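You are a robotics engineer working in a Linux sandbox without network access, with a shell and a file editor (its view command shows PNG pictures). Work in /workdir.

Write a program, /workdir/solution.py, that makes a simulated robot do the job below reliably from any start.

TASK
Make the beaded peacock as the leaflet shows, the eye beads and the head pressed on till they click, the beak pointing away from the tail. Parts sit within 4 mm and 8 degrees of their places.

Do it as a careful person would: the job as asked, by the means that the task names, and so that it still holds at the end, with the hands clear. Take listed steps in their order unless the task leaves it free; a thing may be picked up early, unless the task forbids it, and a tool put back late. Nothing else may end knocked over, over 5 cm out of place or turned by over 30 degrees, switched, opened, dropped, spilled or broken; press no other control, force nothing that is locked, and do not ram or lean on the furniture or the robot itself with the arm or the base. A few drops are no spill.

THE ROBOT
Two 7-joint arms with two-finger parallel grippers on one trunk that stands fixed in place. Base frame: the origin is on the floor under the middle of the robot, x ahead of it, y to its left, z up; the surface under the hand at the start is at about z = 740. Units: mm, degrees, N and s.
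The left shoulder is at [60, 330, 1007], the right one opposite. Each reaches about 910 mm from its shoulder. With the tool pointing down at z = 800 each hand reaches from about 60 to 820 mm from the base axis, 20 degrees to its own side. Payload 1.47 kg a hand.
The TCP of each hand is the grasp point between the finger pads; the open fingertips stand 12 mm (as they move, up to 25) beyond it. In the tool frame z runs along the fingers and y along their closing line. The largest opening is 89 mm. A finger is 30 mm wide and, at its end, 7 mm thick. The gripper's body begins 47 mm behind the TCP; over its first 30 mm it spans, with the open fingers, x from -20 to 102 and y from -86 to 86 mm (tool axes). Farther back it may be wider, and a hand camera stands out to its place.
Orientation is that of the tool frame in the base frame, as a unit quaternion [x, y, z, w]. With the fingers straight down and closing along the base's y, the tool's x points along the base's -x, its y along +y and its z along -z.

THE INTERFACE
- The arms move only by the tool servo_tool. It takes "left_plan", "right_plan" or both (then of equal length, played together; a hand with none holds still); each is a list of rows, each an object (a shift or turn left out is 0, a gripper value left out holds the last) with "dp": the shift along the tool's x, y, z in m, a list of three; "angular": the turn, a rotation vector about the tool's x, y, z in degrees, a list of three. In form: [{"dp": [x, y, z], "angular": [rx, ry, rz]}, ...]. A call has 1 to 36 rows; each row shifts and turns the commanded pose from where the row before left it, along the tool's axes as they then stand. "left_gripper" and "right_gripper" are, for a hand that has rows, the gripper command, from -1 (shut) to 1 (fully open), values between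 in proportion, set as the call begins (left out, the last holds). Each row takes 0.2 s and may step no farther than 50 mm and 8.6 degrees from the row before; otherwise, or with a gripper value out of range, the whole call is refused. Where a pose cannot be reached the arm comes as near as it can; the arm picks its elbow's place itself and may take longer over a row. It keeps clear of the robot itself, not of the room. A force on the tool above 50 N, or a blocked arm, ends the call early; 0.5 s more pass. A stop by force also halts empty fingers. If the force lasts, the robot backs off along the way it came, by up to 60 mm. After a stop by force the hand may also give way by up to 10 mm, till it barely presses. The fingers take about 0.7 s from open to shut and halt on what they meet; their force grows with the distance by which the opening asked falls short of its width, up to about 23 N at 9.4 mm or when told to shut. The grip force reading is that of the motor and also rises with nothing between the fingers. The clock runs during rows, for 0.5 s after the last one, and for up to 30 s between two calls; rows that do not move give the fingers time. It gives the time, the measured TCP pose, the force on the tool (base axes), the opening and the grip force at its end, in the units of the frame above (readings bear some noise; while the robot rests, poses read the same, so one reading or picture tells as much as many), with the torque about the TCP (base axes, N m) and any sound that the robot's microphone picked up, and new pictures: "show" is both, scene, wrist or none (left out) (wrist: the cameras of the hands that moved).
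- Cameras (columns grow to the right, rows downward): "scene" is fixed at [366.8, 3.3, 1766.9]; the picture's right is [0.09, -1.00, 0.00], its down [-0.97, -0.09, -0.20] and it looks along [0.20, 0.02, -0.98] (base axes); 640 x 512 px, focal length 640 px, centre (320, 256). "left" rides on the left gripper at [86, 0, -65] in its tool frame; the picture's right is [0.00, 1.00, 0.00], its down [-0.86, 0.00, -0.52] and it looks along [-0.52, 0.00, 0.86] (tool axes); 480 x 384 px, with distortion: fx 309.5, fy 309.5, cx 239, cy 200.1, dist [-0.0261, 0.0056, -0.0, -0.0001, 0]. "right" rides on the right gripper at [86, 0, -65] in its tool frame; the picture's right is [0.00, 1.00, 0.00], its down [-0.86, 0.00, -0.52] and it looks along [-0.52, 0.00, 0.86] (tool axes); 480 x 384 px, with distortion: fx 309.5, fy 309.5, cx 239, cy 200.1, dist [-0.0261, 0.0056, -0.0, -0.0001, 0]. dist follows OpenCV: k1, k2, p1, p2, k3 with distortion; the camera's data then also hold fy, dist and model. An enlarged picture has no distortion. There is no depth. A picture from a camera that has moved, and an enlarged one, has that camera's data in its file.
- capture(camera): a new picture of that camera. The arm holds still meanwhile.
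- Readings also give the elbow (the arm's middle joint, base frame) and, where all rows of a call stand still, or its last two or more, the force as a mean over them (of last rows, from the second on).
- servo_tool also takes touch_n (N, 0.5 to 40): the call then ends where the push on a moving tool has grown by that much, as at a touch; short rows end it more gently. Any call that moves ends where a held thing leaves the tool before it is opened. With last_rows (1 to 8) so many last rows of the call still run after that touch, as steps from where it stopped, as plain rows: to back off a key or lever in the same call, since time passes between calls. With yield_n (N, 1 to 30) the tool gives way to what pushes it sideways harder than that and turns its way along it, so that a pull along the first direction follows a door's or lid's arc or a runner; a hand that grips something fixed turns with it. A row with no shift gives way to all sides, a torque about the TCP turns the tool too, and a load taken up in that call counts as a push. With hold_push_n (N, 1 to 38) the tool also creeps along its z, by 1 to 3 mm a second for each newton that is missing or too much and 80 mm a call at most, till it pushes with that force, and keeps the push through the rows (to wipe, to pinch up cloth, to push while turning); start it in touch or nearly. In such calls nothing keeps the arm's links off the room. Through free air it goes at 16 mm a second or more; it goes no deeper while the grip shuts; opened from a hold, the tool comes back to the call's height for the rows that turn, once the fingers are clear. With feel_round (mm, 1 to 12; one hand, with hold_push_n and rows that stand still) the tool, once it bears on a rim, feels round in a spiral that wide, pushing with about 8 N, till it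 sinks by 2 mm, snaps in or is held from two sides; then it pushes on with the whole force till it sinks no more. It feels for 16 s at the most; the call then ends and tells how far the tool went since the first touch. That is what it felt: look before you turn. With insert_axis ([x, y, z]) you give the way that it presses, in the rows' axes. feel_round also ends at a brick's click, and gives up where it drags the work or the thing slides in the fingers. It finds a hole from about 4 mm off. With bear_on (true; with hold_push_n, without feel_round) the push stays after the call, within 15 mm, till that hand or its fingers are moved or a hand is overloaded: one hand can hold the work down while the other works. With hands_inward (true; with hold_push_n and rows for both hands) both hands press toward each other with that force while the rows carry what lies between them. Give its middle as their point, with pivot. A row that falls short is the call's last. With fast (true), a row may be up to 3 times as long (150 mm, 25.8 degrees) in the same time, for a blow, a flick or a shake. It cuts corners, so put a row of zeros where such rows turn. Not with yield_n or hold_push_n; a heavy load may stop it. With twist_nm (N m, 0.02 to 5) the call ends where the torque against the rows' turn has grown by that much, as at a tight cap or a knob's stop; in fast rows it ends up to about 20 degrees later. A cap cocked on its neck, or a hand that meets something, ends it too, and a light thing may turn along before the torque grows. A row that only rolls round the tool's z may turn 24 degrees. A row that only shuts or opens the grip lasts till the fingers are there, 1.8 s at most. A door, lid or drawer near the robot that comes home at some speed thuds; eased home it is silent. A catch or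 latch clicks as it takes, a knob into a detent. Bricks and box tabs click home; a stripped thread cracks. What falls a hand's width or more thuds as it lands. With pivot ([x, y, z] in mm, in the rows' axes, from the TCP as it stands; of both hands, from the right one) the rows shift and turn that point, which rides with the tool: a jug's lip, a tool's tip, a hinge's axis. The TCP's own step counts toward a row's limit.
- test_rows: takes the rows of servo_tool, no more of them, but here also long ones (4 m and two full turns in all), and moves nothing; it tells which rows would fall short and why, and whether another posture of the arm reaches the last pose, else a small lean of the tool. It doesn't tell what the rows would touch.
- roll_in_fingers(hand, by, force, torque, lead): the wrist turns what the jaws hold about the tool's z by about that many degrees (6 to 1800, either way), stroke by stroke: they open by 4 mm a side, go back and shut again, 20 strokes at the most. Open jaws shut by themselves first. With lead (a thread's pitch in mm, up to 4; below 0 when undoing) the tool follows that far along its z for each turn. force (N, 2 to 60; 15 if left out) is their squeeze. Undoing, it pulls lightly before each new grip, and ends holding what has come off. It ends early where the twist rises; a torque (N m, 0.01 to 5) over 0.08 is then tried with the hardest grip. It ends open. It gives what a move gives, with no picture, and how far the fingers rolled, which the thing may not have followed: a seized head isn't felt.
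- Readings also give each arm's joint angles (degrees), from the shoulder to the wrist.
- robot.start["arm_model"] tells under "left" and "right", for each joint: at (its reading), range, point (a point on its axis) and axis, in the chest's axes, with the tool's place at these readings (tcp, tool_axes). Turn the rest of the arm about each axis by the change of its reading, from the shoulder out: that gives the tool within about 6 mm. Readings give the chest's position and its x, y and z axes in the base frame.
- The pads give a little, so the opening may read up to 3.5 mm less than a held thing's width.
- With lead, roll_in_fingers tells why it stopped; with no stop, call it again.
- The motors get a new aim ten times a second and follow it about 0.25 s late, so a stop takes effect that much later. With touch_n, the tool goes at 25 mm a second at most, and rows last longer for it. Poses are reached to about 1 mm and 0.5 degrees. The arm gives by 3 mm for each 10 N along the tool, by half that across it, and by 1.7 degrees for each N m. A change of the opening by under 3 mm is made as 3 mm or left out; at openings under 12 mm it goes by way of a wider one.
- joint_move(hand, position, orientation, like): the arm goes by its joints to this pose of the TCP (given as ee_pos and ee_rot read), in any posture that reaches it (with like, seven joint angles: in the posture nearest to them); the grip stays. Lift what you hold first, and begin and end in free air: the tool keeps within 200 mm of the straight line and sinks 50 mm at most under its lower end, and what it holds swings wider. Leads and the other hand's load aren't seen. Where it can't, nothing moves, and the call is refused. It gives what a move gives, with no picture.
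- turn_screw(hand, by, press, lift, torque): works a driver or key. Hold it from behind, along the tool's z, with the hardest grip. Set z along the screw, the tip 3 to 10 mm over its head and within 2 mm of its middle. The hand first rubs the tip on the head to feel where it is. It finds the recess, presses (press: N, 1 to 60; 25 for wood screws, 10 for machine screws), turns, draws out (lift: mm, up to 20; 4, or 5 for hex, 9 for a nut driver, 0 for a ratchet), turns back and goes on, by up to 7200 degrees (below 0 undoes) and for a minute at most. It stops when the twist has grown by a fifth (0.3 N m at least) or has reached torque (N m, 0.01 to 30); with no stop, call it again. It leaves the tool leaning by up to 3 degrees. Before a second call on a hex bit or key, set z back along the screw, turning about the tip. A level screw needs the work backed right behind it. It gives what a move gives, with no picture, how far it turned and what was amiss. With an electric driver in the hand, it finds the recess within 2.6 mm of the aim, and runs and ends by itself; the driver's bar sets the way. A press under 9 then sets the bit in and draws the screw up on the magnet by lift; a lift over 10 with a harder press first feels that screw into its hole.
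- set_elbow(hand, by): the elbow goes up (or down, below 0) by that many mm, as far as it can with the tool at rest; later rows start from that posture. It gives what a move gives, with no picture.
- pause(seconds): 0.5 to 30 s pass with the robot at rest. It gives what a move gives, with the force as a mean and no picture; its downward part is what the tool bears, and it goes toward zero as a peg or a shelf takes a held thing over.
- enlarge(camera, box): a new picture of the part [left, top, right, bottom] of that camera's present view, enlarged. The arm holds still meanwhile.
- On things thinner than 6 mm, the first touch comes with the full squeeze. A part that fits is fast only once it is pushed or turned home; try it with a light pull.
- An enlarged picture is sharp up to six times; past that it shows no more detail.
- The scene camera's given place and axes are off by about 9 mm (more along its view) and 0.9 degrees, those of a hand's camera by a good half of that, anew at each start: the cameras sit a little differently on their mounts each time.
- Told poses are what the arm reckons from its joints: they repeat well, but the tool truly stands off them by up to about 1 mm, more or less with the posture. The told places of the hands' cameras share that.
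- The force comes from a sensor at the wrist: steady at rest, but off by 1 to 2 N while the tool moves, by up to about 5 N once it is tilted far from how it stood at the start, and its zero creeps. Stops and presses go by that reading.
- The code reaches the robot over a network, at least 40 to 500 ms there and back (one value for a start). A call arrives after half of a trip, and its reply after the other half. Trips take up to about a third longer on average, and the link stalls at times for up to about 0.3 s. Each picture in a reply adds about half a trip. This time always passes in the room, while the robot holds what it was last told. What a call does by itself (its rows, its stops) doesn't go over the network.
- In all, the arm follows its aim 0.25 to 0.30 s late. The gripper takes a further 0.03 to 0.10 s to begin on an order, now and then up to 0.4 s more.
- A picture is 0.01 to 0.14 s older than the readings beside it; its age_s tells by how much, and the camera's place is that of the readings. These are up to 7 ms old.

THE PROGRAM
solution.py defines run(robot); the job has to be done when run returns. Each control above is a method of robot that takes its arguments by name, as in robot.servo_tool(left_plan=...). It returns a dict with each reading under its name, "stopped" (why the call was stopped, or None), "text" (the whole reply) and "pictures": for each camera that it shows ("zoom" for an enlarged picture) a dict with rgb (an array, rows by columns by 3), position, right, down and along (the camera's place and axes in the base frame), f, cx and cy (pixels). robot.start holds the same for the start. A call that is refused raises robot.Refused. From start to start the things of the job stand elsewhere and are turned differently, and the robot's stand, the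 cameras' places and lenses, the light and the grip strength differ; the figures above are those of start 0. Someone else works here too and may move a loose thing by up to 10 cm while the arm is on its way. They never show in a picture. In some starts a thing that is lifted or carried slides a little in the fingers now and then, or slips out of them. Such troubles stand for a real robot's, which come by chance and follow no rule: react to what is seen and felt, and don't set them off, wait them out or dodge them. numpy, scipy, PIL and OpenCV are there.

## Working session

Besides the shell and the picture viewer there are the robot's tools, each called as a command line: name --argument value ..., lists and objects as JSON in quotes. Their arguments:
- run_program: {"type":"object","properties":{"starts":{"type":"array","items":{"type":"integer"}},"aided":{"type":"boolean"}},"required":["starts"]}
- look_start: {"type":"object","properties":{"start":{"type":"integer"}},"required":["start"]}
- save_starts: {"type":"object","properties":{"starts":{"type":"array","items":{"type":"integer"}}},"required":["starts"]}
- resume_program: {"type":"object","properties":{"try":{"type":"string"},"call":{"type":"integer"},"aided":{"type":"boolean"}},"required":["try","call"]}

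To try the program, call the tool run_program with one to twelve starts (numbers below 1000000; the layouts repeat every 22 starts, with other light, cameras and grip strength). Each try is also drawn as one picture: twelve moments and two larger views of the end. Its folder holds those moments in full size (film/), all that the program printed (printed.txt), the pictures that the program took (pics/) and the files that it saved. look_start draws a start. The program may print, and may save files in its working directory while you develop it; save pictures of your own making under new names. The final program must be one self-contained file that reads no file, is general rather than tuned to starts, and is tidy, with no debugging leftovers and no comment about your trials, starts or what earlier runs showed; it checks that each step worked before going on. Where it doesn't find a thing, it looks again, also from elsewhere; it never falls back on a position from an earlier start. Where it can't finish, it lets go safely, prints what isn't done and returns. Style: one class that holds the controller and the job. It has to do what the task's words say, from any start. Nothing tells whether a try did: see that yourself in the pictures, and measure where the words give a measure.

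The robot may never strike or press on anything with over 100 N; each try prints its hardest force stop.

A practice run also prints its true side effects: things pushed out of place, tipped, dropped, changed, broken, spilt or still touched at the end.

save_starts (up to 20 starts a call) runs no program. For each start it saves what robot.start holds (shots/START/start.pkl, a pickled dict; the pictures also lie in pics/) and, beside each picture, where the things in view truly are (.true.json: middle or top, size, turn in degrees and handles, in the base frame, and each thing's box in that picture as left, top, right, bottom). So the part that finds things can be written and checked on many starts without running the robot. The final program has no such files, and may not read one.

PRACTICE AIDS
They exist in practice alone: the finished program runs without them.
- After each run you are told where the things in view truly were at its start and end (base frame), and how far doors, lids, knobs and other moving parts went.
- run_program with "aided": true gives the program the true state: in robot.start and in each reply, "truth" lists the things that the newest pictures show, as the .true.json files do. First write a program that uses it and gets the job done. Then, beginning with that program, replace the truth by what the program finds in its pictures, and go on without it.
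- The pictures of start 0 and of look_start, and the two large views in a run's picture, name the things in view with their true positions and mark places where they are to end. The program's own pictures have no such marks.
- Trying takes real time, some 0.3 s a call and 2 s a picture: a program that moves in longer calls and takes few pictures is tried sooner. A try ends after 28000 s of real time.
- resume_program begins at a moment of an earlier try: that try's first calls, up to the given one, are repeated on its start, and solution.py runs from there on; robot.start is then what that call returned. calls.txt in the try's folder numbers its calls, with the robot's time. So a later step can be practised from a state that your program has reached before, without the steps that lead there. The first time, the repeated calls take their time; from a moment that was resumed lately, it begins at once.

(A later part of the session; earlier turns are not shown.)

```bash
cd /workdir && cat src/d_plan.py src/e_move.py
```

```text
    # ---------------------------------------------------------------- planning

    def holding_costs(self, hand, world, grasps, p, R, way, among=True, margin=1):
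        """For each grasp, the cost of bringing a part along `way` to or from (p, R), and the joint angles
        at the far end of that way."""
        at, axes = p + grasps.p @ R.T, R @ grasps.R
        cost, angles = np.full(len(at), np.inf), np.zeros((len(at), 7))
        index = np.flatnonzero((axes[:, 2, 2] < 0.1) & among)
        gap = self.path_clearance(world, at[index], axes[index], grasps.opening[index],
                                  np.linspace(0 * way, way, int(length(way) / 18) + 2), margin)
        index, gap = index[gap > margin], gap[gap > margin]
        gap = np.minimum(gap, self.path_clearance(world, at[index], axes[index], grasps.opening[index],
                                                  [-d * axes[index, :, 2] for d in (18, 40)], margin))
        index, gap = index[gap > margin], gap[gap > margin]
        if not len(index):
            return cost, angles
        _, first, alike = np.unique(axes[index].round(3).reshape(-1, 9) + 0.0, True, True, axis=0)
        seeds = self.inverse(hand, at[index[first]] + way, axes[index[first]])[0]
        far, far_strain = self.inverse(hand, at[index] + way, axes[index], seeds[alike.ravel()])
        near, near_strain = self.inverse(hand, at[index], axes[index], far)
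        parked = self.arms[OTHER[hand]].home
        parked = np.vstack([self.arm_balls(OTHER[hand], parked.q[None])[0], placed(HAND_BALLS, parked.p, parked.R)])
        world = Record(balls=np.vstack([world.balls, parked + [0, 0, 0, 30]]), boxes=world.boxes)
        arm_gap = np.minimum(*(self.ball_clearance(world, self.arm_balls(hand, q)) for q in (far, near)))
        cost[index] = (np.maximum(far_strain, near_strain) + 3 * np.maximum(0, 1 - (gap - 1) / 5) ** 2
                       + (30 - gap) / 40 + np.maximum(0, angle(axes[index, :, 2], -Z) / 30 - 2)
                       + np.where((arm_gap > 2 * (margin - 1)) & (abs(far - near).max(1) < 50), 0, np.inf))
        for bad_hand, bad_p, bad_R in self.bad_poses:
            if bad_hand == hand:
                apart = length(turn_vector(axes[index] @ bad_R.T)) / 30 + length(at[index] - bad_p) / 60
                cost[index] += 4 * np.exp(-apart ** 2)
        angles[index] = far
        return cost, angles

    @staticmethod
    def lift_of(part):
        """The way that a part comes free: along its axis if it may be on a peg or a wire."""
        return LIFT * (part.R[:, 2] if part.R[2, 2] > 0.6 else Z)

    @staticmethod
    def gripping_frame(part):
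        """A part's frame, turned a little about its axis so that some of its grasps come from straight above."""
        roll = angle_about(part.R[:, 2], part.R[:, 0], Z) if part.R[2, 2] < 0.95 else 0
        return part.R @ turn(Z, (roll + ROLL_STEP / 2) % ROLL_STEP - ROLL_STEP / 2)

    def picking_costs(self, hand, part, among=True):
        grasps = self.grasps[part.kind]
        cost, angles = self.holding_costs(hand, self.obstacles(), grasps, part.p, self.gripping_frame(part),
                                          self.lift_of(part), among)
        return cost + grasps.cost, angles

    def site_costs(self, hand, part, grasps, site, among=True, slack=0):
        """The holding costs at a site, where the fingers may need room while they are shut, too."""
        world = self.obstacles([part])
        if site.room:
            p, R = site.p + grasps.p @ site.R.T, site.R @ grasps.R
            among = among & (self.path_clearance(world, p, R, grasps.width.round(), [0]) > site.room - slack)
        return self.holding_costs(hand, world, grasps, site.p, site.R, site.way, among, 1 - slack)

    def placing_costs(self, hand, part, site, among=True):
        """For each grasp, the cost of the best way to put the part at the site with it."""
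        grasps = self.grasps[part.kind]
        best = np.full(grasps.family[-1] + 1, np.inf)
        np.minimum.at(best, grasps.family, self.site_costs(hand, part, grasps, site, among)[0])
        return best[grasps.family]

    def part_at(self, kind, slot, state="set"):
        found = [part for part in self.parts if (part.kind, part.state) == (kind, state) and part.slot == slot]
        return found[0] if found else None

    def site(self, kind, slot):
        """Where a part belongs: its pose, the way that it comes from, and the mouth where it enters."""
        host, (seat, slide, limit) = self.plinth, SEATS[kind]
        if slot is None:
            base, axis = host.p + host.R @ POST, host.R[:, 2]
        elif kind == "quill":
            base, axis = host.p + host.R @ HUB, host.R @ turn(Y, float(HOLE_ANGLES[slot])) @ Z
        else:
            host = self.part_at("quill", slot)
            base, axis = host.p, host.R[:, 2]
        return Record(p=base + seat * axis, R=frame(axis, -self.plinth.R[:, 1]), axis=axis, way=(slide + HOVER) * axis,
                      mouth=base + (seat + slide + FOOT[kind]) * axis, slide=slide, limit=limit, room=2.5)

    def rest_sites(self, part):
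        """Ways to set a part down on a free spot of the table that both hands reach, upright ones first.

        The head is stood up in a slanting grip, whose fingers may meet the table just before its foot does."""
        spots = np.array([(x, y, TABLE + 20) for x in range(380, 621, 20) for y in range(-260, 261, 20)], float)
        world = self.obstacles([part])
        room = (length(spots[:, None, :2] - world.balls[:, :2]) - world.balls[:, 3]).min(1)
        room = np.where(floor_under(spots, world.boxes) > 0, 0, np.minimum(room, 90))
        x, y, _ = spots[np.argmax(room - length(spots - [450, 0, TABLE]) / 8)]
        roll = min(HEAD_ROLLS, key=lambda roll: abs(roll - angle_about(part.R[:, 2], Z, part.R[:, 0])))
        upright = turn(Z, np.arange(0, 360, 60.0))[:{"quill": 0, "head": 6}.get(part.kind, 1)]
        lying = turn(Z, np.arange(0, 360, 45.0)) @ frame(X, Z) @ turn(Z, roll)
        ways = [(R, 5 * (part.kind == "head")) for R in upright] + [(R, 0) for R in lying]
        return [Record(p=np.array([x, y, resting_height(part.kind, R) + gap]), R=R, way=30 * Z, room=0)
                for R, gap in ways]

    def plan(self, parts, slot):
        """The best way on toward a step: one of these parts, a hand, a grasp, and a place to rest the part
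        if it needs a new grip. Gives None if there is no way."""
        kind, site = parts[0].kind, self.site(parts[0].kind, slot)
        pairs = sorted(((part, hand) for part in parts for hand in HANDS),
                       key=lambda pair: length(pair[0].p - self.arms[pair[1]].points[0]))
        placing, picks, plans = {}, [], [Record(cost=np.inf)]

        def offer(pick, onward, rest=None):
            i = np.argmin(pick.costs + onward)
            plans.append(Record(cost=pick.costs[i] + onward[i], part=pick.part, hand=pick.hand, grasp=i,
                                q=pick.angles[i], rest=rest))
            plans.sort(key=lambda plan: plan.cost)

        for part, hand in pairs:
            if hand not in placing:
                placing[hand] = self.placing_costs(hand, part, site) + (kind in CLICKING) * self.grasps[kind].cost
            costs, angles = self.picking_costs(hand, part)
            picks.append(Record(part=part, hand=hand, costs=costs, angles=angles))
            offer(picks[-1], placing[hand])
            if plans[0].cost < 2.5:
                break
        easiest = min(picks, key=lambda pick: pick.costs.min() + (np.inf if pick.part.rests > 4 else 0))
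        if plans[0].cost > easiest.costs.min() + 5 and easiest.part.rests <= 4 and easiest.part.state == "loose":
            rests = self.rest_sites(easiest.part)
            picks = [pick for pick in picks if pick.part is easiest.part]
            for rest, onward in zip(rests, self.regrip_costs(picks, rests, placing)):
                for pick in picks:
                    offer(pick, onward[HANDS.index(pick.hand)], rest)
        return plans[0] if np.isfinite(plans[0].cost) else None

    def regrip_costs(self, picks, rests, placing):
        """By rest, hand and grasp: the cost of resting a part there and of bringing it on to its place,
        with further rests if need be. `placing` holds each hand's costs of going there at once."""
        part, grasps = picks[0].part, self.grasps[picks[0].part.kind]
        pose, taking = (part.p, part.R), []
        for rest in rests:
            part.p, part.R = rest.p, rest.R
            worth_trying = (grasps.cost < 0.5) | (rest.R[2, 2] < 0.5)
            taking.append([self.picking_costs(hand, part, worth_trying)[0] for hand in HANDS])
        part.p, part.R = pose
        possible = np.isfinite(taking).any((0, 1)) | np.isfinite([pick.costs for pick in picks]).any(0)
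        possible = np.isin(grasps.family, grasps.family[possible])
        putting = np.array([[self.placing_costs(hand, part, rest, possible) for hand in HANDS] for rest in rests])
        onward = direct = np.array([placing[hand] for hand in HANDS])
        for _ in range(3):
            costs = putting + 3 + (np.array(taking) + onward).min((1, 2), keepdims=True)
            onward = np.minimum(direct, costs.min(0))
        return costs

    def plan_combing(self, part):
        """A way to draw a hemmed-in part into the open, or None."""
        others, world = self.obstacles([part]), self.obstacles()
        balls = placed(FILLING[part.kind], part.p, part.R)
        near = others.balls[length(others.balls[:, :3] - part.p) < 160]

        def gain(by):
            """The room that the part has after this move, or -inf if it would scrape anything on the way."""
            rooms = [np.min(length((balls[:, :3] + shift)[:, None] - near[:, :3]) - balls[:, 3:] - near[:, 3], initial=30)
                     for shift in np.linspace(0 * by, by, 9)]
            return rooms[-1] if min(rooms[1:]) > min(rooms[0], 2) - 0.5 else -np.inf

        best = Record(cost=np.inf)
        combs = [*self.raking_combs(part, balls, others, gain), *self.rolling_combs(part, balls, others, gain)]
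        for comb in sorted(combs, key=lambda comb: comb.costs.min()):
            for hand in HANDS if comb.costs.min() < best.cost - 1 else ():
                costs, angles = self.holding_costs(hand, world, comb, part.p, np.eye(3), LIFT * Z)
                i = np.argmin(costs + comb.costs)
                if costs[i] + comb.costs[i] < best.cost:
                    best = Record(cost=costs[i] + comb.costs[i], part=part, hand=hand, p=part.p + comb.p[i],
                                  R=comb.R[i], q=angles[i], opening=comb.opening[i], draw=comb.draw)
        return best if np.isfinite(best.cost) else None

    def raking_combs(self, part, balls, others, gain):
        """Ways to draw a part along between the open fingers, which stay above what hems it in."""
        itself, radius = Record(balls=balls, boxes=others.boxes[-1:]), balls[:, 3].max()
        for flat in turn(Z, np.arange(0, 360, 15.0)) @ frame(-Z):
            across = (balls[:, :3] - part.p) @ flat[:, 1]
            low, high = (across - balls[:, 3]).min(), (across + balls[:, 3]).max()
            opening = min(high - low, 2 * radius + 45) + 8
            tips = np.array([(low + high) / 2 * flat[:, 1] + along * flat[:, 0] + share * radius * Z
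                             for along in (-14, -7, 0, 7, 14) for share in (-0.2, 0.2, 0.4, 0.6)])
            for draw in np.outer((1, -1, 1.7, -1.7), COMB * flat[:, 1]):
                price = tips[:, 2] / 3 - gain(draw) / 4 + length(draw) / 30
                for lean in (0.0, 30.0, -30.0, 55.0, -55.0) if np.isfinite(price[0]) else ():
                    R = flat @ turn(Y, lean)
                    p = tips - R @ (-15.5 * np.sign(R[2, 0].round(3)), 0, fingertip(opening))
                    R, openings = np.tile(R, (len(p), 1, 1)), np.full(len(p), opening)
                    gap = self.path_clearance(others, part.p + p, R, openings, np.linspace(0, draw, 6))
                    before, after = (self.clearance(itself, part.p + p + d * unit(draw), R, opening) for d in (0, 12))
                    costs = np.where((gap > 1) & (before > 1) & (after < -1), price + abs(lean) / 20, np.inf)
                    yield Record(p=p, R=R, opening=openings, costs=costs, draw=draw)

    def rolling_combs(self, part, balls, others, gain):
        """Ways to roll a lying part along under the shut fingertips; it goes half as far as they do."""
        tops = balls[:, :3] + balls[:, 3:] * Z
        crown = tops[tops[:, 2] > tops[:, 2].max() - 0.5].mean(0) + (fingertip(0) + 2) * Z - part.p
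        lies = abs(part.R[2, 2]) < 0.5 and part.kind != "head"
        for way in np.outer((1, -1), unit(np.cross(Z, part.R[:, 2]))) if lies else ():
            for lead in (10, 0):
                p, R, draw = np.tile(crown - lead * way, (2, 1)), frame(-Z, [way, -way]), 2 * (lead + 11) * way
                gap = self.path_clearance(others, part.p + p, R, np.zeros(2), np.linspace(0, draw, 6))
                price = (0 if part.kind == "quill" else 6) - gain(draw / 2) / 4
                yield Record(p=p, R=R, opening=np.zeros(2), costs=np.where(gap > 3, price, np.inf), draw=draw)

    # ---------------------------------------------------------------- motion

    def pose(self, hand):
        return np.array(self.now[hand + "_ee_pos"], float), Rotation.from_quat(self.now[hand + "_ee_rot"]).as_matrix()

    def joints(self, hand):
        return np.array(self.now[hand + "_joint angles"], float)

    def opening(self, hand):
        return self.now[hand + "_opening"]

    def force(self, hand):
        return np.array(self.now[hand + "_wrist_force"], float)

    def note(self, hand, reply, p, R):
        """Takes in a reply. Rows count from the commanded pose, which a stop or a shortfall resets."""
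        self.now = reply
        self.heard += str(reply.get("heard") or "")
        at, axes = self.pose(hand)
        slack = 2.5 + 0.4 * length(self.force(hand))
        kept = not reply["stopped"] and length(at - p) < slack and length(turn_vector(axes @ R.T)) < slack / 2
        self.aim[hand] = (p, R) if kept else (at, axes)
        return kept

    def follow(self, hand, points, turns, opening=None, **options):
        """Moves the tool through a row of poses; tells whether it got to the last."""
        start, axes = self.aim[hand]
        before = np.vstack([axes[None], turns[:-1]]).transpose(0, 2, 1)
        shifts, swings = apply(before, np.diff(points, axis=0, prepend=[start])) / 1000, turn_vector(before @ turns)
        options[hand + "_plan"] = [{"dp": dp.tolist(), "angular": swing.tolist()} for dp, swing in zip(shifts, swings)]
        if opening is not None:
            options[hand + "_gripper"] = float(np.clip(opening / 44.5 - 1, -1, 1))
        try:
            return self.note(hand, self.robot.servo_tool(**options), points[-1], turns[-1])
        except self.robot.Refused:
            return False

    def glide(self, hand, p, R=None, step=40.0, **options):
        """Moves the tool in a straight line, by about `step` a row."""
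        start, axes = self.aim[hand]
        swing = turn_vector(axes.T @ (axes if R is None else R))
        count = int(np.clip(np.ceil(max(length(p - start) / step, length(swing) / 7)), 1, 36))
        shares = np.arange(1, count + 1)[:, None] / count
        return self.follow(hand, start + shares * (p - start), axes @ turn(shares * swing), **options)

    def shift(self, hand, by, **options):
        return self.glide(hand, self.aim[hand][0] + by, **options)

    def steer(self, hand, p, R, **options):
        """Glides so that the measured pose, not the commanded one, ends at (p, R)."""
        (at, axes), (aim, aim_axes) = self.pose(hand), self.aim[hand]
        return self.glide(hand, aim + p - at, R @ axes.T @ aim_axes, **options)

    def set_opening(self, hand, opening):
        """Opens or shuts the fingers and waits till they stand."""
        for _ in range(4):
            before = self.opening(hand)
            self.follow(hand, *(np.array([value] * 4) for value in self.aim[hand]), opening=opening)
            if (abs(self.opening(hand) - opening) < 2 or abs(self.opening(hand) - before) < 1
                    or self.now[hand + "_gripper_force"] > 15):
                break

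    def surroundings(self, hand):
        """The obstacles for a moving arm, the other arm and its load among them."""
        world, other = self.obstacles(), OTHER[hand]
        balls = [world.balls, self.arm_balls(other, self.joints(other)[None])[0], placed(HAND_BALLS, *self.pose(other))]
        if self.held[other]:
            balls.append(placed(FILLING[self.held[other].kind], *self.carried(other)))
        world.balls = np.vstack(balls)
        return world

    def carried(self, hand):
        """The pose of the part in a hand."""
        (p, R), (offset, axes) = self.pose(hand), self.held[hand].grip
        return p + R @ offset, R @ axes

    def freedom(self, hand, world, q, p, R):
        """The least gap between the world and the arm, its gripper and its load, along a path."""
        gap = np.minimum(self.clearance(world, p, R, self.opening(hand)),
                         self.ball_clearance(world, self.arm_balls(hand, q)) + 15)
        load = self.held[hand]
        if load:
            gap = np.minimum(gap, self.ball_clearance(world, placed(placed(FILLING[load.kind], *load.grip), p, R)))
        return gap

    def exits(self, hand, world, q, p, R):
        """Points in the open that the tool reaches from p in a free, straight line."""
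        inward = unit((self.arms[hand].points[0] - p) * [1, 1, 0])
        ways = [Z, -R[:, 2], unit(Z + 0.7 * inward), unit(Z - R[:, 2])]
        if self.held[hand]:
            ways.append(R @ self.held[hand].grip[1][:, 2])
        distances = np.r_[0:40:8, 40:200:20]
        found = {}
        for way in ways:
            points, axes = p + np.outer(distances, way), np.tile(R, (len(distances), 1, 1))
            angles, strain = self.inverse(hand, points, axes, q)
            gap = self.freedom(hand, world, angles, points, axes)
            free = np.cumprod((gap > min(gap[0] - 0.5, 4)) & (np.isfinite(strain) | (distances == 0)))
            clear = np.flatnonzero(free & (gap > OPEN_AIR))
            for i in clear[[0, len(clear) // 3, -1]] if len(clear) else []:
                found[tuple(points[i].round())] = Record(distance=distances[i], p=points[i], q=angles[i])
        return list(found.values())

    def swing_is_free(self, hand, world, start, end):
        """Whether the straight way between two postures stays in the open, or at least makes for it."""
        q = np.linspace(start, end, int(abs(end - start).max() / 3) + 8)
        p, R = self.forward(hand, q)[:2]
        gap = self.freedom(hand, world, q, p, R)
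        return (gap > np.minimum(OPEN_AIR - 6, gap[0] - 1 + 0.2 * length(p - p[0]))).all()

    def detours(self, hand, start, end):
        """Postures to go by on the way between two others: home, and places above and short of the straight way."""
        q = start + np.repeat([0.5, 0.25, 0.75, 0, 1], 6)[:, None] * (end - start)
        p, R = self.forward(hand, q)[:2]
        inward = unit((self.arms[hand].points[0] - p) * [1, 1, 0])
        up, back = np.tile([(70, 0), (70, 80), (0, 120), (150, 0), (150, 120), (80, 200)], (5, 1)).T[..., None]
        q, strain = self.inverse(hand, p + up * Z + back * inward, R, q)
        return [*q[np.isfinite(strain)], self.arms[hand].home.q]

    def swing(self, hand, q):
        """Goes straight by the joints to a posture, in stages so short that the arm keeps to that way."""
        start = self.joints(hand)
        stages = np.linspace(start, q, int(abs(q - start).max() / 70) + 2)
        for last, stage in zip(stages, stages[1:]):
            p, R = self.forward(hand, np.linspace(last, stage, 37)[1:])[:2]
            try:
                reply = self.robot.joint_move(hand=hand, position=p[-1].tolist(), like=stage.tolist(),
                                              orientation=Rotation.from_matrix(R[-1]).as_quat().tolist())
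                there = self.note(hand, reply, p[-1], R[-1])
            except self.robot.Refused:
                there = self.follow(hand, p, R)
            if not there:
                return False
        return True

    def travel(self, hand, p, R, q):
        """Brings the tool to a pose: straight out into the open, across by the joints, and straight in."""
        world, here = self.surroundings(hand), self.joints(hand)
        outs = self.exits(hand, world, here, *self.aim[hand]) or [Record(distance=0, q=here)]
        pairs = sorted(((out, into) for out in outs for into in self.exits(hand, world, q, p, R)),
                       key=lambda pair: pair[0].distance + pair[1].distance)
        routes = [(out, [], into) for out, into in pairs[:40]]
        routes += [(out, [via], into) for out, into in pairs[::max(1, len(pairs) // 3)]
                   for via in self.detours(hand, out.q, into.q)]
        for out, vias, into in routes:
            stops = [out.q, *vias, into.q]
            if all(self.swing_is_free(hand, world, a, b) for a, b in zip(stops, stops[1:])):
                return ((not out.distance or self.glide(hand, out.p))
                        and all(self.swing(hand, stop) for stop in stops[1:])
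                        and (not into.distance or self.glide(hand, p, R, step=5, touch_n=8)))
        return False

    def go_home(self, hand):
        home = self.arms[hand].home
        return length(self.pose(hand)[0] - home.p) < 5 or self.travel(hand, home.p, home.R, home.q)

    def clear_hands(self, hands=HANDS):
        """Brings hands home. Where one is hemmed in, the other gives way, and then it feels its way up."""
        for attempt in range(4):
            stuck = [hand for hand in hands if not self.go_home(hand)]
            if not stuck:
                return
            self.go_home(OTHER[stuck[0]])
            if attempt:
                self.shift(stuck[0], 30 * Z - 15 * self.pose(stuck[0])[1][:, 2], step=5, touch_n=6)

    # ---------------------------------------------------------------- placing the cameras

    def camera(self, hand, p, R):
        """The place and axes (right, down, along) of a hand's camera at a tool pose."""
        place, axes = self.mounts[hand]
        return p + R @ place, R @ axes

    def bring_camera(self, hand, target, distances, cost_of, slopes=(20, 35, 50, 65, 80), keep_clear=()):
        """Points the hand's camera at the target from the free place whose `cost_of` is least."""
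        ways = np.array([turn(Z, float(a)) @ turn(Y, 90.0 - slope) @ Z for slope in slopes
                         for a in range(0, 360, 15 if slope < 60 else 30)])
        eyes = np.vstack([target + d * ways for d in distances])
        cost = cost_of(eyes) + np.where(length(eyes - self.arms[hand].points[0]) < 860, 0, np.inf)
        order = np.argsort(cost)[:np.isfinite(cost).sum()]
        world, rolls = self.surroundings(hand), np.arange(0, 360, 45.0)
        world.balls = np.vstack([world.balls, *keep_clear])
        place, axes = self.mounts[hand]
        options = []
        for first in range(0, len(order), 60):
            batch = order[first:first + 60]
            if len(options) > 8 and cost[batch[0]] > min(option[0] for option in options) - 0.7:
                break
            R = (frame(target - eyes[batch], Y)[:, None] @ turn(Z, rolls) @ turn(X, -4.0) @ axes.T).reshape(-1, 3, 3)
            p, price = np.repeat(eyes[batch], len(rolls), 0) - R @ place, np.repeat(cost[batch], len(rolls))
            keep = (R[:, 2, 2] < 0.1) & (self.ball_clearance(world, placed(HAND_BALLS, p, R)) > 0)
            if keep.any():
                p, R, price = p[keep], R[keep], price[keep]
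                q, strain = self.inverse(hand, p, R)
                price += strain + abs(q - self.joints(hand)).max(1) / 150
                free = np.isfinite(price) & (self.freedom(hand, world, q, p, R) > OPEN_AIR + 3)
                options += zip(price[free], p[free], R[free], q[free])
        options.sort(key=lambda option: option[0])
        return any(self.travel(hand, *option[1:]) for option in options[:18:3])
```

```bash
cd /workdir && sed -n 1,380p src/g_job.py
```

```text
    # ---------------------------------------------------------------- surveying

    def overview(self, hand, target, offset):
        """A view down on a point of the table, or None if the camera cannot get there.

        The wrist stays on the hand's own side of the camera unless the wall is in its way."""
        world, right = self.surroundings(hand), X if hand == "right" else -X
        for height, sign in ((310, 1), (310, -1), (400, 1), (400, -1)):
            eye = target + offset + height * Z
            eye[1] = max(eye[1], self.corner[1] + 110)
            R = frame(target - eye, sign * right)[None] @ CAMERA_AXES.T
            p = eye - R @ CAMERA_PLACE
            q, strain = self.inverse(hand, p, R)
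            if (np.isfinite(strain[0]) and self.freedom(hand, world, q, p, R)[0] > OPEN_AIR
                    and self.travel(hand, p[0], R[0], q[0])):
                return self.look(hand)
        return None

    def sweep(self, x, lean, reach):
        """Overlapping views along a strip across the table."""
        views = []
        for hand, side in zip(HANDS, (1, -1)):
            self.clear_hands([OTHER[hand]])
            if not self.held[hand] and self.opening(hand) < 80 and self.go_home(hand):
                self.set_opening(hand, 89)
            for k in range(reach - 1, -1, -1):
                target = np.array([x, 30 + side * (70 + 130 * k), TABLE])
                views.append(self.overview(hand, target, (lean * (-1) ** k - 20) * X))
        return [view for view in views if view]

    def circle(self, hands, target, ways, size):
        """Views of a target from about each of the given ways, with each of the hands."""
        views = []
        for hand in hands:
            self.clear_hands([OTHER[hand]])
            for way in ways:
                if self.bring_camera(hand, target, (270, 320), slopes=(35, 50, 65),
                                     cost_of=lambda eyes: angle(eyes - target, way) / 10 + length(eyes - target) / 200):
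                    views.append(self.look(hand, target, size))
        return views

    def calibrate(self, views):
        """Finds how the cameras sit on their mounts, from views of the plinth from all round."""
        ways = turn(Z, np.array([180.0, 60, -60])) @ turn(Y, 38.0) @ Z
        views = views + self.circle(HANDS[::-1], self.plinth.p + 30 * Z, ways, 250)
        self.expect(self.plinth, (10, 10, 0.3), (0.1, 0.1, 8))
        self.fit(views, [self.plinth], (14, 10, 6, 3, 2, 1.5, 1), calibrate=True)
        self.calibrated = self.agreement(self.plinth) > 0.6
        if not self.calibrated:
            self.mounts = {hand: (CAMERA_PLACE, CAMERA_AXES) for hand in HANDS}

    def face_peacock(self, target, size):
        """Two views of a point of the peacock, from the side of its tail that is easier to see."""
        hand = min(HANDS, key=lambda hand: length(self.arms[hand].points[0] - target))
        front = self.plinth.R[:, 1] * (1 if self.plinth.R[0, 1] < -0.6 else -1)
        return self.circle([hand], target, turn(Z, np.array([-30.0, 30])) @ front + 0.8 * Z, size)

    def follow_plinth(self, p, R):
        """Moves the parts that are set along with the plinth, which stood at (p, R)."""
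        twist = self.plinth.R @ R.T
        for part in self.parts:
            if part.state == "set":
                part.p, part.R = self.plinth.p + twist @ (part.p - p), twist @ part.R

    def place_plinth(self, views):
        """Finds the plinth where it was, or else anew; tells whether it did."""
        old = self.plinth
        for guess in ([lambda: Record(kind="plinth", p=old.p, R=old.R)] if self.calibrated else []) + [
                lambda: self.find_plinth(views)]:
            self.plinth = guess()
            if self.plinth and not self.calibrated:
                self.calibrate(views)
            if self.plinth and self.calibrated:
                self.expect(self.plinth, (5, 5, 0.3), (0.1, 0.1, 5))
                self.fit(views, [self.plinth], (8, 5, 3, 2, 1.5))
                if self.agreement(self.plinth) > 0.5:
                    if old:
                        self.follow_plinth(old.p, old.R)
                    return True
        self.plinth = old
        return False

    def search_seat(self, kind, slot):
        """Looks whether a part is on its wire, or the quill in its hole, if it is missed or seen near there."""
        site = self.site(kind, slot)
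        near = [part for part in self.parts if (part.kind, part.state) == (kind, "loose") and length(part.p - site.p) < 25]
        if near or kind in self.missing():
            self.forget(*near)
            views = self.face_peacock(site.p, 140)
            part = Record(kind=kind, slot=slot, p=site.p, R=site.R, views=views, rests=0)
            if views and self.find_threaded(part, views) > 0.45:
                part.state = "set" if self.sits_right(part) else "threaded"
                near = [part]
            self.parts += near

    def check_feathers(self, views):
        """Forgets the feathers that these views, and new ones from close by, show to be gone."""
        def gone(feather, views):
            self.fit(views, [feather], (6, 4, 2), without=feather.riders)
            return feather.shown.sum() > 60 and self.agreement(feather) < 0.2

        for slot in [part.slot for part in self.parts if (part.kind, part.state) == ("quill", "set")]:
            feather = self.feather(slot)
            if gone(feather, views) and gone(self.feather(slot), self.face_peacock(feather.p, 180) or views):
                self.forget(*feather.riders)
                self.up_to_date = False

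    def survey(self):
        """Looks over the table afresh, and again from elsewhere and farther out while anything is missing."""
        views, kept = [], [part for part in self.parts if part.state in ("set", "held")]
        for x, lean, reach in ((600, 60, 4), (610, -110, 4), (400, 50, 5), (780, -90, 5)):
            self.clear_hands()
            self.headroom = max([TALLEST] + [part.p[2] + 35 - TABLE for part in kept if part.state == "set"])
            views += self.sweep(x, lean, reach)
            if self.place_plinth(views):
                self.parts = list(kept)
                self.check_feathers(views)
                self.headroom, self.up_to_date, kept = 0, True, list(self.parts)
                self.find_furniture(views)
                self.find_parts(views)
                if self.undone():
                    self.search_seat(*self.undone()[0])
                if not self.missing():
                    break
        if not self.up_to_date:
            raise self.Setback("the plinth is not to be seen")
        self.headroom = 0

    # ---------------------------------------------------------------- taking and carrying

    def forget(self, *parts):
        self.parts = [part for part in self.parts if not any(part is other for other in parts)]

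    def lose(self, part, why):
        """Forgets a part that is not where it was thought to be, and calls for a new survey."""
        self.forget(part)
        self.up_to_date = False
        raise self.Setback(why)

    def check_grip(self, hand):
        part = self.held[hand]
        if part and self.opening(hand) < 0.55 * part.width:
            self.held[hand] = None
            self.lose(part, f"the {part.kind} has left the fingers")

    def reach_for(self, hand, p, R, q, goal):
        """Travels to a pose from which the tool goes on to `goal`, a point that is shunned if this fails."""
        self.clear_hands([OTHER[hand]])
        there = self.travel(hand, p, R, q)
        self.check_grip(hand)
        if not there:
            self.bad_poses.append((hand, goal, R))
            raise self.Setback("the hand did not get there")

    def check_part(self, hand, part):
        """Makes sure from close by that a part is where it was, and measures it anew."""
        part.views = part.views + [self.look(hand, part.p, 120)]
        (self.refine if part.state == "loose" else self.find_threaded)(part, part.views)
        if part.shown[-1] > 15 and self.agreement(part, -1) < 0.33:
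            self.bad_poses.append((hand, part.p, self.pose(hand)[1]))
            self.lose(part, f"the {part.kind} is no longer there")

    def comb(self, parts):
        """Draws one of these hemmed-in parts into the open."""
        plans = [plan for plan in map(self.plan_combing, parts) if plan]
        if not plans:
            self.lose(parts[0], f"no {parts[0].kind} can be brought to its place")
        plan = min(plans, key=lambda plan: plan.cost)
        hand, part, offset = plan.hand, plan.part, plan.p - plan.part.p
        self.set_opening(hand, plan.opening)
        self.reach_for(hand, plan.p + LIFT * Z, plan.R, plan.q, plan.p)
        self.check_part(hand, part)
        self.steer(hand, part.p + offset + LIFT * Z, plan.R)
        if plan.opening and self.shift(hand, -LIFT * Z, step=4, touch_n=4):
            self.shift(hand, plan.draw, step=2, touch_n=8)
        elif not plan.opening and not self.shift(hand, -(LIFT + 8) * Z, step=2, touch_n=3):
            self.shift(hand, plan.draw, step=2, hold_push_n=5)
        self.shift(hand, LIFT * Z, step=10)
        self.lose(part, f"the {part.kind} had to be drawn into the open")

    def take(self, plan):
        """Checks from close by that the part lies as planned, and grips it."""
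        hand, part, grasps, i = plan.hand, plan.part, self.grasps[plan.part.kind], plan.grasp
        opening, planned = grasps.opening[i], self.gripping_frame(part)
        p, R = part.p + planned @ grasps.p[i], planned @ grasps.R[i]
        above = p + self.lift_of(part)
        wide = self.clearance(self.obstacles(), above[None], R[None], 55)[0] > 12
        self.glide(hand, self.aim[hand][0], opening=55 if wide else opening)
        self.reach_for(hand, above, R, plan.q, p)
        self.check_part(hand, part)
        found, way = frame(part.R[:, 2], planned[:, 0]), self.lift_of(part)
        one = Record(p=grasps.p[[i]] + 0.5 * found[2], R=grasps.R[[i]], opening=grasps.opening[[i]] - 1)
        cost = self.holding_costs(hand, self.obstacles([part]), one, part.p, found, way)[0]
        turned = length(turn_vector((part.R if part.kind == "head" else found) @ planned.T))
        if turned > 22 or not np.isfinite(cost[0]):
            self.bad_poses.append((hand, p, R))
            raise self.Setback(f"the {part.kind} needs another grasp")
        p, R = part.p + found @ grasps.p[i], found @ grasps.R[i]
        self.glide(hand, p + 0.9 * way, R, opening=opening)
        if abs(self.opening(hand) - opening) > 4:
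            self.set_opening(hand, opening)
        self.steer(hand, p, R, step=5, touch_n=5)
        if length(self.pose(hand)[0] - p) < 3:
            self.set_opening(hand, 0)
        at, axes = self.pose(hand)
        if not -4 < self.opening(hand) - grasps.width[i] < 2.5 or self.opening(hand) < 2:
            self.set_opening(hand, opening)
            self.shift(hand, way, step=15)
            self.bad_poses.append((hand, p, R))
            self.lose(part, f"the fingers did not close on the {part.kind}")
        part.grip = (part.p - at) @ axes * [1, 0, 1], R.T @ part.R
        part.state, part.width, part.opening, self.held[hand] = "held", grasps.width[i], opening, part
        part.pinch, part.tries = part.grip[0] + part.grip[1][:, 2] * grasps.height[i], 0

    def placings(self, hand, site):
        """The tool's poses that put the held part at a site, as it is turned about its axis: (costs, p, R, q)."""
        part = self.held[hand]
        R = turn(Z, np.arange(0, 1 if part.kind == "head" else 360, 7.5)) @ part.grip[1].T
        ways = Record(p=-R @ part.grip[0], R=R, opening=np.full(len(R), part.opening), width=np.full(len(R), part.width))
        cost, q = self.site_costs(hand, part, ways, site, slack=2.5)
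        return cost, site.p + ways.p @ site.R.T, site.R @ R, q

    def carry(self, hand, site):
        """Brings the held part to the start of its way into a site."""
        cost, p, R, q = self.placings(hand, site)
        best = np.argmin(cost)
        if not np.isfinite(cost[best]):
            self.held[hand].tries += GRIP_TRIES
            raise self.Setback("the part cannot be placed in this grip")
        self.reach_for(hand, p[best] + site.way, R[best], q[best], p[best])

    def release(self, hand, state):
        """Opens the fingers and gives the part that they held."""
        part = self.held[hand]
        part.p, part.R = self.carried(hand)
        self.set_opening(hand, part.opening)
        part.state, part.views, part.rests, self.held[hand] = state, [], part.rests + 1, None
        return part

    def draw_back(self, hand):
        self.shift(hand, -40 * self.pose(hand)[1][:, 2], step=12)

    def put_down(self, hand, rest):
        """Sets the held part on the table, for a new grip."""
        self.carry(hand, rest)
        self.shift(hand, -rest.way + 8 * Z, step=10)
        self.shift(hand, -17 * Z, step=2, touch_n=3)
        self.check_grip(hand)
        part = self.release(hand, "loose")
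        self.draw_back(hand)
        part.p[2] = resting_height(part.kind, part.R)
        self.check_part(hand, part)

    def free_hand(self, hand):
        """Sets down what the hand holds: in a way that it rests, or else as it comes, with the fingers down."""
        for rest in self.rest_sites(self.held[hand]):
            if np.isfinite(self.placings(hand, rest)[0].min()):
                return self.put_down(hand, rest)
        p, turns = rest.p * [1, 1, 0] + (TABLE + 120) * Z, turn(Z, np.arange(0, 360, 45.0)) @ frame(-Z)
        q, strain = self.inverse(hand, np.tile(p, (len(turns), 1)), turns)
        self.clear_hands([OTHER[hand]])
        self.travel(hand, p, turns[strain.argmin()], q[strain.argmin()])
        self.shift(hand, (TABLE - self.pose(hand)[0][2]) * Z, step=3, touch_n=3)
        self.shift(hand, 2 * Z)
        self.held[hand].opening = 65
        part = self.release(hand, "loose")
        self.draw_back(hand)
        self.lose(part, f"the {part.kind} was set down as it came")

    # ---------------------------------------------------------------- fitting the parts

    def feather(self, slot):
        """A quill with its beads as one thing, expected upright in its hole."""
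        riders, seat = [part for part in self.parts if part.state == "set" and part.slot == slot], self.site("quill", slot)
        riders.sort(key=lambda part: ALONG[part.kind])
        feather = Record(kind=" ".join(part.kind for part in riders), p=seat.p, R=seat.R, riders=riders)
        self.expect(feather, (0.7, 0.7, 0.5), (1.5, 1.5, 0.1), seat.p - 40 * seat.R[:, 2], seat.R)
        return feather

    @staticmethod
    def lean_with(feather):
        """Moves a feather's parts to where it is."""
        for part in feather.riders:
            part.p, part.R = feather.p + ALONG[part.kind] * feather.R[:, 2], feather.R

    def watch(self, hand, site, host, views):
        """Brings the other hand's camera to where it tells the most about how the held part stands to its site."""
        p, R = self.pose(hand)
        tools, turns = np.array([p, p - site.way, p - site.way - 40 * R[:, 2]]), np.tile(R, (3, 1, 1))
        arm = self.arm_balls(hand, self.inverse(hand, tools, turns, self.joints(hand))[0])
        part, world = self.held[hand], self.obstacles()
        balls = [world.balls[world.balls[:, 3] > 1], arm[0] - [0, 0, 0, 10], placed(FILLING[part.kind], part.p, part.R)]
        world = Record(balls=np.vstack(balls), boxes=world.boxes + hand_blocks(p, R, self.opening(hand)))

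        def knowledge(eye):
            view, doubt = Record(eye=eye, axes=frame(site.mouth - eye), f=700.0, centre=np.zeros(2)), 0.04 * np.eye(3)
            for thing, known in ((part, 0.6), (host, 0.1)):
                points, normals, _ = outline(view, thing)
                ways = normals[(length(points - site.mouth) < 55) & ~hidden(eye, points, world)] @ view.axes[:, :2].T
                doubt = doubt + np.linalg.inv(0.5 * ways.T @ ways + known * np.eye(3))
            return site.R.T @ np.linalg.inv(doubt) @ site.R

        def cost_of(eyes):
            known = np.diag([0.1, 0.1, 1]) + sum(knowledge(view.eye) for view in views)
            doubt = np.linalg.inv([known + knowledge(eye) for eye in eyes[:len(eyes) // 3]] * 3)
            apart = np.min([angle(eyes - site.mouth, view.eye - site.mouth) for view in views], 0)
            return (5 * np.sqrt(doubt[:, 0, 0] + doubt[:, 1, 1]) + length(eyes - site.mouth) / 200
                    + np.where(apart < 18, np.inf, 0))

        return self.bring_camera(OTHER[hand], site.mouth + 5 * site.axis, (250, 320, 400), cost_of,
                                 keep_clear=[*arm, *placed(HAND_BALLS, tools, turns)])

    def sight_in(self, hand, slot):
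        """Measures the held part and the thing that takes it in the same pictures, from several sides."""
        part, (p, R), watcher = self.held[hand], self.pose(hand), OTHER[hand]
        site, body = self.site(part.kind, slot), self.part_at("body", None)
        target = site.mouth + 5 * site.axis
        views, (part.p, part.R) = [self.look(hand, target, 130)], self.carried(hand)
        self.plinth.kind = "plinth body" if body else "plinth"
        host = self.plinth if slot is None or part.kind == "quill" else self.feather(slot)

        def measure(pose, shift, twist):
            part.p, part.R = pose
            stand = self.plinth.p, self.plinth.R
            self.expect(part, shift, twist, p + R @ part.pinch, R)
            self.expect(self.plinth, (1, 1, 0.2), (0.05, 0.05, 0.7))
            self.fit(views, [part, host] + [self.plinth] * (host is not self.plinth), (9, 6, 4, 2.5, 1.5, 1),
                     without=[body, *getattr(host, "riders", ())])
            self.follow_plinth(*stand)
            return min(self.agreement(part), self.agreement(host))

        for attempt in range(3):
            if self.watch(hand, site, host, views) or (
                    not attempt and self.go_home(watcher) and self.watch(hand, site, host, views)):
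                views.append(self.look(watcher, target, 140))
            elif attempt:
                break
            share = measure(self.carried(hand), (4, 0.8, 4), 6 if part.kind == "head" else (2.5, 7, 2.5))
            if self.plinth.shown[-1] > 60 and self.agreement(self.plinth, -1) < 0.25:
                self.lose(None, "the plinth is not where it was")
            if share > 0.55 and self.doubt(part, host, site) < 0.5 and (part.confirmed > 0.3 * part.shown - 3).all():
                break
        self.check_grip(hand)
        slipped = self.agreement(part) < 0.6 and self.search_fingers(hand, views)
        if slipped and self.agreement(slipped) > self.agreement(part) + 0.08:
            measure((slipped.p, slipped.R), (3, 1, 3), 6)
        if self.agreement(host) < 0.35:
            self.lose(None, "the peacock is not where it was")
        if self.agreement(part) < 0.35:
            raise self.Setback(f"the {part.kind} is not to be seen in the fingers")
        if host is not self.plinth:
            self.lean_with(host)
        part.grip = (part.p - p) @ R, R.T @ part.R

    def search_fingers(self, hand, views):
        """The best fit of the held part if it has slid far in the fingers, or an eye bead if it has turned over."""
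        kind, (p, R), tool, trials = self.held[hand].kind, self.carried(hand), self.pose(hand)[1], []
        poses = [(p + by, R) for by in [*ring(np.zeros(3), tool[:, 1], 10, 6), *np.outer((-20, 20), R[:, 2])]]
        for p, R in poses + ([search_pattern(views, p)] if kind == "eye" else []):
            trials.append(Record(kind=kind, p=p, R=R))
            self.expect(trials[-1], (4, 1.5, 4), 8, axes=tool)
            self.fit(views, trials[-1:], (7, 4, 2.5, 1.5, 1))
        return max(trials, key=self.agreement)

    @staticmethod
    def doubt(part, host, site):
        """By how much two things that were fitted together may stand off each other, across the mouth of a site."""
        spread = 0
        for thing, sign in ((part, 1), (host, -1)):
            lever = site.mouth - thing.prior.pivot
            spread += sign * np.c_[site.R[:, :2].T @ thing.prior.axes,
                                   np.cross(lever, site.R[:, :2].T) @ thing.prior.axes] @ thing.spread
        return np.linalg.norm(spread)

    def seated_tool(self, hand, site):
        """The tool's pose that seats the held part with the least turn."""
        part, (_, axes) = self.held[hand], self.carried(hand)
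        goal = site.R if part.kind == "head" else site.R @ turn(Z, angle_about(site.R[:, 2], site.R[:, 0], axes[:, 0]))
        R = goal @ part.grip[1].T
```

```bash
cd /workdir && sed -n 380,669p src/g_job.py
```

```text
        R = goal @ part.grip[1].T
        return site.p - R @ part.grip[0], R

    def push_on(self, hand, course):
        """How hard the tool pushes along a course."""
        return (self.force(hand) - course.zero) @ course.axis

    def short_of(self, hand, course):
        """How far the tool still is from the end of a course."""
        return (self.pose(hand)[0] - course.end) @ course.axis

    def creep(self, hand, course, by, **options):
        """Moves the tool up a course. Sideways it gives way to forces, and makes up for the arm's sag
        once the course has a track to keep."""
        aside = 0.17 * (self.force(hand) - course.zero)
        if course.track is not None:
            aside += 0.7 * (course.track - self.pose(hand)[0])
        self.shift(hand, aside + (by - aside @ course.axis) * course.axis, **options)

    def press(self, hand, course, limit, past=0):
        """Moves the tool down a course till it is `past` its end, pushes with `limit`, or something clicks."""
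        for _ in range(36):
            short, push = self.short_of(hand, course), self.push_on(hand, course)
            if "snap" in self.heard or push > limit or short < 0.8 - past:
                break
            course.hardest = max(course.hardest, push)
            self.check_grip(hand)
            if push < 2 and short > 6:
                self.creep(hand, course, -short, step=4, touch_n=4)
            if self.short_of(hand, course) > short - 1:
                self.creep(hand, course, -2.2 if push > 6 else -1.6)

    def ease(self, hand, course):
        """Takes the push off."""
        for _ in range(6):
            if self.push_on(hand, course) > 2:
                self.creep(hand, course, min(0.55 * self.push_on(hand, course), 6))

    def course_to(self, hand, site, above):
        """Brings the held part in line with its site, this far above it, and gives the tool's course from there."""
        p, R = self.seated_tool(hand, site)
        self.steer(hand, p + above * site.axis, R, step=10)
        self.heard = ""
        return Record(end=p, R=R, axis=site.axis, zero=self.force(hand), track=None, hardest=0)

    def thread(self, hand, site):
        """Slides the held part on till it bears. Where it meets a rim or slides off to one side, it is lifted
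        and tried a little to the side. Gives the tool's course toward the seat, or None if it does not enter."""
        course = self.course_to(hand, site, site.slide + 8)
        for aside in [np.zeros(3), *ring(np.zeros(3), site.axis, 2.4, 6)]:
            start = course.end + aside + (site.slide + 4) * site.axis
            self.steer(hand, start, course.R, step=3)
            self.press(hand, course, 4)
            p, short = self.pose(hand)[0], self.short_of(hand, course)
            if short < site.slide - 3.5 and length(np.cross(p - start, site.axis)) < 3.5:
                course.track = p
                return course
            self.ease(hand, course)
            self.shift(hand, (site.slide + 4 - short) * site.axis, step=4)
        return None

    def push_home(self, hand, slot, course):
        """Pushes the held part, which is threaded on, onto its seat. Tells whether it clicked or, if it needs
        no click, whether it bears on something and is so far on that it can be let go."""
        kind = self.held[hand].kind
        site, clicks = self.site(kind, slot), self.needs_click(kind, slot)
        self.press(hand, course, CLICK_PUSH if clicks else site.limit if self.short_of(hand, course) > 2.5 else 2.5, 6)
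        rests = self.push_on(hand, course) > 2 and self.short_of(hand, course) < max(site.slide - 12, 2.5)
        self.ease(hand, course)
        if clicks and "snap" in self.heard:
            self.clicked.add((kind, slot))
        elif clicks and kind == "eye" and course.hardest > 12 and self.held[hand].width > SHOULDER:
            self.grip_shoulder(hand, course)
            return self.push_home(hand, slot, course)
        return (kind, slot) in self.clicked if clicks else rests

    def needs_click(self, kind, slot):
        return kind in CLICKING and (kind, slot) not in self.clicked

    def grip_shoulder(self, hand, course):
        """Grips a threaded eye bead anew where it tapers, so that a hard push cannot slide it up the fingers."""
        part = self.held[hand]
        (offset, axes), skin = part.grip, skin_of("eye")
        for rise in range(40):
            x, y, z = (offset + (skin - rise * Z) @ axes.T).T
            part.width = np.ptp(y[(abs(x) < 15.5) & (abs(fingertip(SHOULDER) - 20 - z) < 20)])
            if part.width <= SHOULDER:
                break
        self.set_opening(hand, part.opening)
        course.end, part.grip = course.end + rise * course.axis, (offset - rise * axes[:, 2], axes)
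        self.steer(hand, course.track + (1.5 - (course.track - course.end) @ course.axis) * course.axis, course.R, step=3)
        self.set_opening(hand, 0)

    def straighten(self, hand, slot):
        """Moves a held eye bead so that its quill stands in the middle of its play."""
        self.lean_with(self.feather(slot))
        site = self.site("eye", slot)
        p, R = self.seated_tool(hand, site)
        self.steer(hand, p + (self.pose(hand)[0] - p) @ site.axis * site.axis, R, step=2)

    def find_threaded(self, part, views):
        """Fits a part at its site, seated or hanging above; gives the share of its outline that is confirmed."""
        site, trials = self.site(part.kind, part.slot), []
        pivot = self.plinth.p + self.plinth.R @ (POST if part.slot is None else HUB) + 28 * site.axis
        for above in np.arange(0, site.slide, 8):
            trial = Record(kind=part.kind, p=site.p + above * site.axis, R=frame(site.axis, part.R[:, 0]))
            self.expect(trial, (0.7, 0.7, 3), (1.5, 1.5, 10), pivot, trial.R)
            self.fit(views, [trial], (5, 3, 1.5, 1), without=[part])
            trials.append(trial)
            if not above and (trial.shown.sum() < 25 or self.agreement(trial) > 0.6):
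                break
        vars(part).update(vars(max(trials, key=self.agreement)))
        return self.agreement(part)

    def sits_right(self, part):
        """Whether a part is on its seat, clicked if it clicks, and the head with its beak away from the tail."""
        site = self.site(part.kind, part.slot)
        return ((part.p - site.p) @ site.axis < (4.5 if part.kind == "eye" else 3.5)
                and not self.needs_click(part.kind, part.slot)
                and (part.kind != "head" or angle(part.R[:, 0], site.R[:, 0]) < 6))

    def let_go(self, hand, slot):
        """Releases a part at its place, and checks in new pictures how it sits."""
        if self.held[hand].kind == "eye":
            self.straighten(hand, slot)
        part = self.release(hand, "set")
        part.slot = slot
        self.draw_back(hand)
        part.views = [self.look(side, part.p, 140) for side in HANDS if self.faces(side, part.p)]
        if part.views and self.find_threaded(part, part.views) < 0.3 and part.shown.sum() >= 25:
            self.lose(part, f"the {part.kind} is not at its place")
        if not self.sits_right(part):
            part.state = "threaded"
            raise self.Setback(f"the {part.kind} does not sit right")
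        part.views = []

    def insert(self, hand, slot):
        """Puts the held part in its place; it stays in the hand if it does not go on."""
        part = self.held[hand]
        self.carry(hand, self.site(part.kind, slot))
        self.sight_in(hand, slot)
        site = self.site(part.kind, slot)
        cost, _, turns, _ = self.placings(hand, site)
        if not np.isfinite(cost[length(turn_vector(turns @ self.pose(hand)[1].T)) < 25]).any():
            raise self.Setback(f"the {part.kind} has shifted in the fingers")
        course = self.thread(hand, site)
        home = course and self.push_home(hand, slot, course)
        self.check_grip(hand)
        if not home and not (part.kind == "eye" and part.width <= SHOULDER):
            self.shift(hand, site.way - (self.carried(hand)[0] - site.p) @ site.axis * site.axis, step=8)
            raise self.Setback(f"the {part.kind} did not go on")
        self.let_go(hand, slot)

    def settle(self, part):
        """Grips a part that is threaded on but does not sit right, and turns and pushes it into its place."""
        plan, site = self.plan([part], part.slot), self.site(part.kind, part.slot)
        if not plan:
            self.lose(part, f"the {part.kind} cannot be gripped where it hangs")
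        self.take(plan)
        course = self.course_to(plan.hand, site, (part.p - site.p) @ site.axis)
        course.track = course.end
        self.push_home(plan.hand, part.slot, course)
        self.let_go(plan.hand, part.slot)

    def faces(self, hand, point):
        eye, axes = self.camera(hand, *self.pose(hand))
        return angle(axes[:, 2], point - eye) < 30 and length(point - eye) < 480

    # ---------------------------------------------------------------- righting the tail

    def leaning_feathers(self, limit):
        """Looks the peacock over along the plane of its tail, and gives the feathers whose eye beads stand
        farther out of that plane than `limit`."""
        ways = np.outer((1, -1), self.plinth.R[:, 0]) + 2 * Z
        views = self.circle(HANDS, self.plinth.p + self.plinth.R @ HUB + 50 * Z, ways, 260)
        if not views or not self.place_plinth(views):
            self.lose(None, "the plinth is not where it was")
        self.check_feathers(views)
        if not self.up_to_date:
            raise self.Setback("a feather is gone")
        feathers, stand = [self.feather(slot) for slot in range(len(HOLE_ANGLES))], (self.plinth.p, self.plinth.R)
        self.expect(self.plinth, (1, 1, 0.2), (0.05, 0.05, 0.7))
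        riders = [part for feather in feathers for part in feather.riders]
        self.fit(views, [self.plinth, *feathers], (5, 3, 1.5, 1), without=riders)
        self.follow_plinth(*stand)
        for feather in feathers:
            self.lean_with(feather)
            feather.lean = (feather.riders[-1].p - self.plinth.p) @ self.plinth.R[:, 1] - HUB[1]
        return [feather for feather in feathers if abs(feather.lean) > limit]

    def right_feather(self, feather):
        """Closes the fingers loosely round a leaning feather's eye bead, so that it comes into the tail's plane."""
        across, eye, seen_at = self.plinth.R[:, 1], feather.riders[-1], feather.p
        downs, goal = turn(across, np.arange(-75, 76, 7.5)) @ -Z, eye.p - feather.lean * across
        R = np.vstack([frame(downs, side * np.cross(across, downs)) for side in (1, -1)])
        offsets = np.vstack([R @ (x, 0, z) for x, z in ((0, -12), (0, -19), (10, -19), (-10, -19))])
        R = np.tile(R, (4, 1, 1))
        ways = Record(p=offsets, R=R, opening=np.full(len(R), EYE_WIDTH + 17))
        costs, angles = zip(*(self.holding_costs(hand, self.obstacles(), ways, goal, np.eye(3), LIFT * Z)
                              for hand in HANDS))
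        if not np.isfinite(costs).any():
            return
        k, i = np.unravel_index(np.argmin(costs + length(offsets) / 10), np.shape(costs))
        hand, p = HANDS[k], goal + ways.p[i]
        self.set_opening(hand, ways.opening[i])
        self.reach_for(hand, p + LIFT * Z, R[i], angles[k][i], p)
        self.expect(feather, 2, 0.1)
        self.fit([self.look(hand, eye.p, 120)], [feather], (5, 3, 1.5, 1), without=feather.riders)
        if feather.shown.sum() > 15 and self.agreement(feather) < 0.3:
            self.lose(None, "the peacock is not where it was")
        p = p + (feather.p - seen_at) @ across * across
        self.steer(hand, p + 2 * Z, R[i], step=5, touch_n=3)
        if length(self.pose(hand)[0] - p) < 4:
            self.steer(hand, p, R[i])
            self.set_opening(hand, EYE_WIDTH + 0.6)
            self.set_opening(hand, ways.opening[i])
        self.shift(hand, LIFT * Z, step=12)

    def right_tail(self, limit):
        """The quills have play in the hub: rights the feathers that lean, and looks again till none does."""
        self.leaning = self.leaning_feathers(limit)
        for _ in range(3):
            if self.leaning:
                for feather in self.leaning:
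                    self.right_feather(feather)
                self.leaning = self.leaning_feathers(limit)

    # ---------------------------------------------------------------- the job

    def advance(self, kind, slot):
        """Takes the next move toward one step of the leaflet."""
        for hand, part in self.held.items():
            if part:
                part.tries += 1
                return self.insert(hand, slot) if part.tries <= GRIP_TRIES and part.kind == kind else self.free_hand(hand)
        if kind == "body" and self.leaning is None:
            return self.right_tail(FINE_LEAN)
        if self.part_at(kind, slot, "threaded"):
            return self.settle(self.part_at(kind, slot, "threaded"))
        loose = [part for part in self.parts if (part.kind, part.state) == (kind, "loose")]
        if not loose:
            self.lose(None, f"no {kind} is to be seen")
        plan = self.plan(loose, slot)
        if not plan:
            return self.comb(loose)
        self.take(plan)
        self.shift(plan.hand, self.lift_of(plan.part), step=12)
        self.check_grip(plan.hand)
        if plan.rest:
            self.put_down(plan.hand, plan.rest)

    def undone(self):
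        return [step for step in STEPS if not self.part_at(*step)]

    def build(self):
        """Works through the leaflet's steps in their order, and gives up on one that fails again and again."""
        setbacks = Counter()
        while max(setbacks.values(), default=0) < PATIENCE:
            steps = self.undone()
            try:
                if not self.up_to_date:
                    self.survey()
                elif steps:
                    self.advance(*steps[0])
                else:
                    return self.right_tail(MOST_LEAN)
            except self.Setback as setback:
                print("Trying again:", setback)
                setbacks[len(steps)] += 1

    def finish(self):
        """Leaves both hands empty and clear, and tells what is not done."""
        for hand in HANDS:
            try:
                if self.held[hand]:
                    self.free_hand(hand)
            except self.Setback:
                pass
        self.clear_hands()
        undone = [kind if slot is None else f"{kind} {slot + 1}" for kind, slot in self.undone()]
        undone += [f"righting feather {feather.riders[0].slot + 1}" for feather in self.leaning or ()]
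        print("Not done: " + ", ".join(undone) if undone else "The peacock is complete.")


def run(robot):
    peacock = Peacock(robot)
    try:
        peacock.build()
    finally:
        peacock.finish()
```

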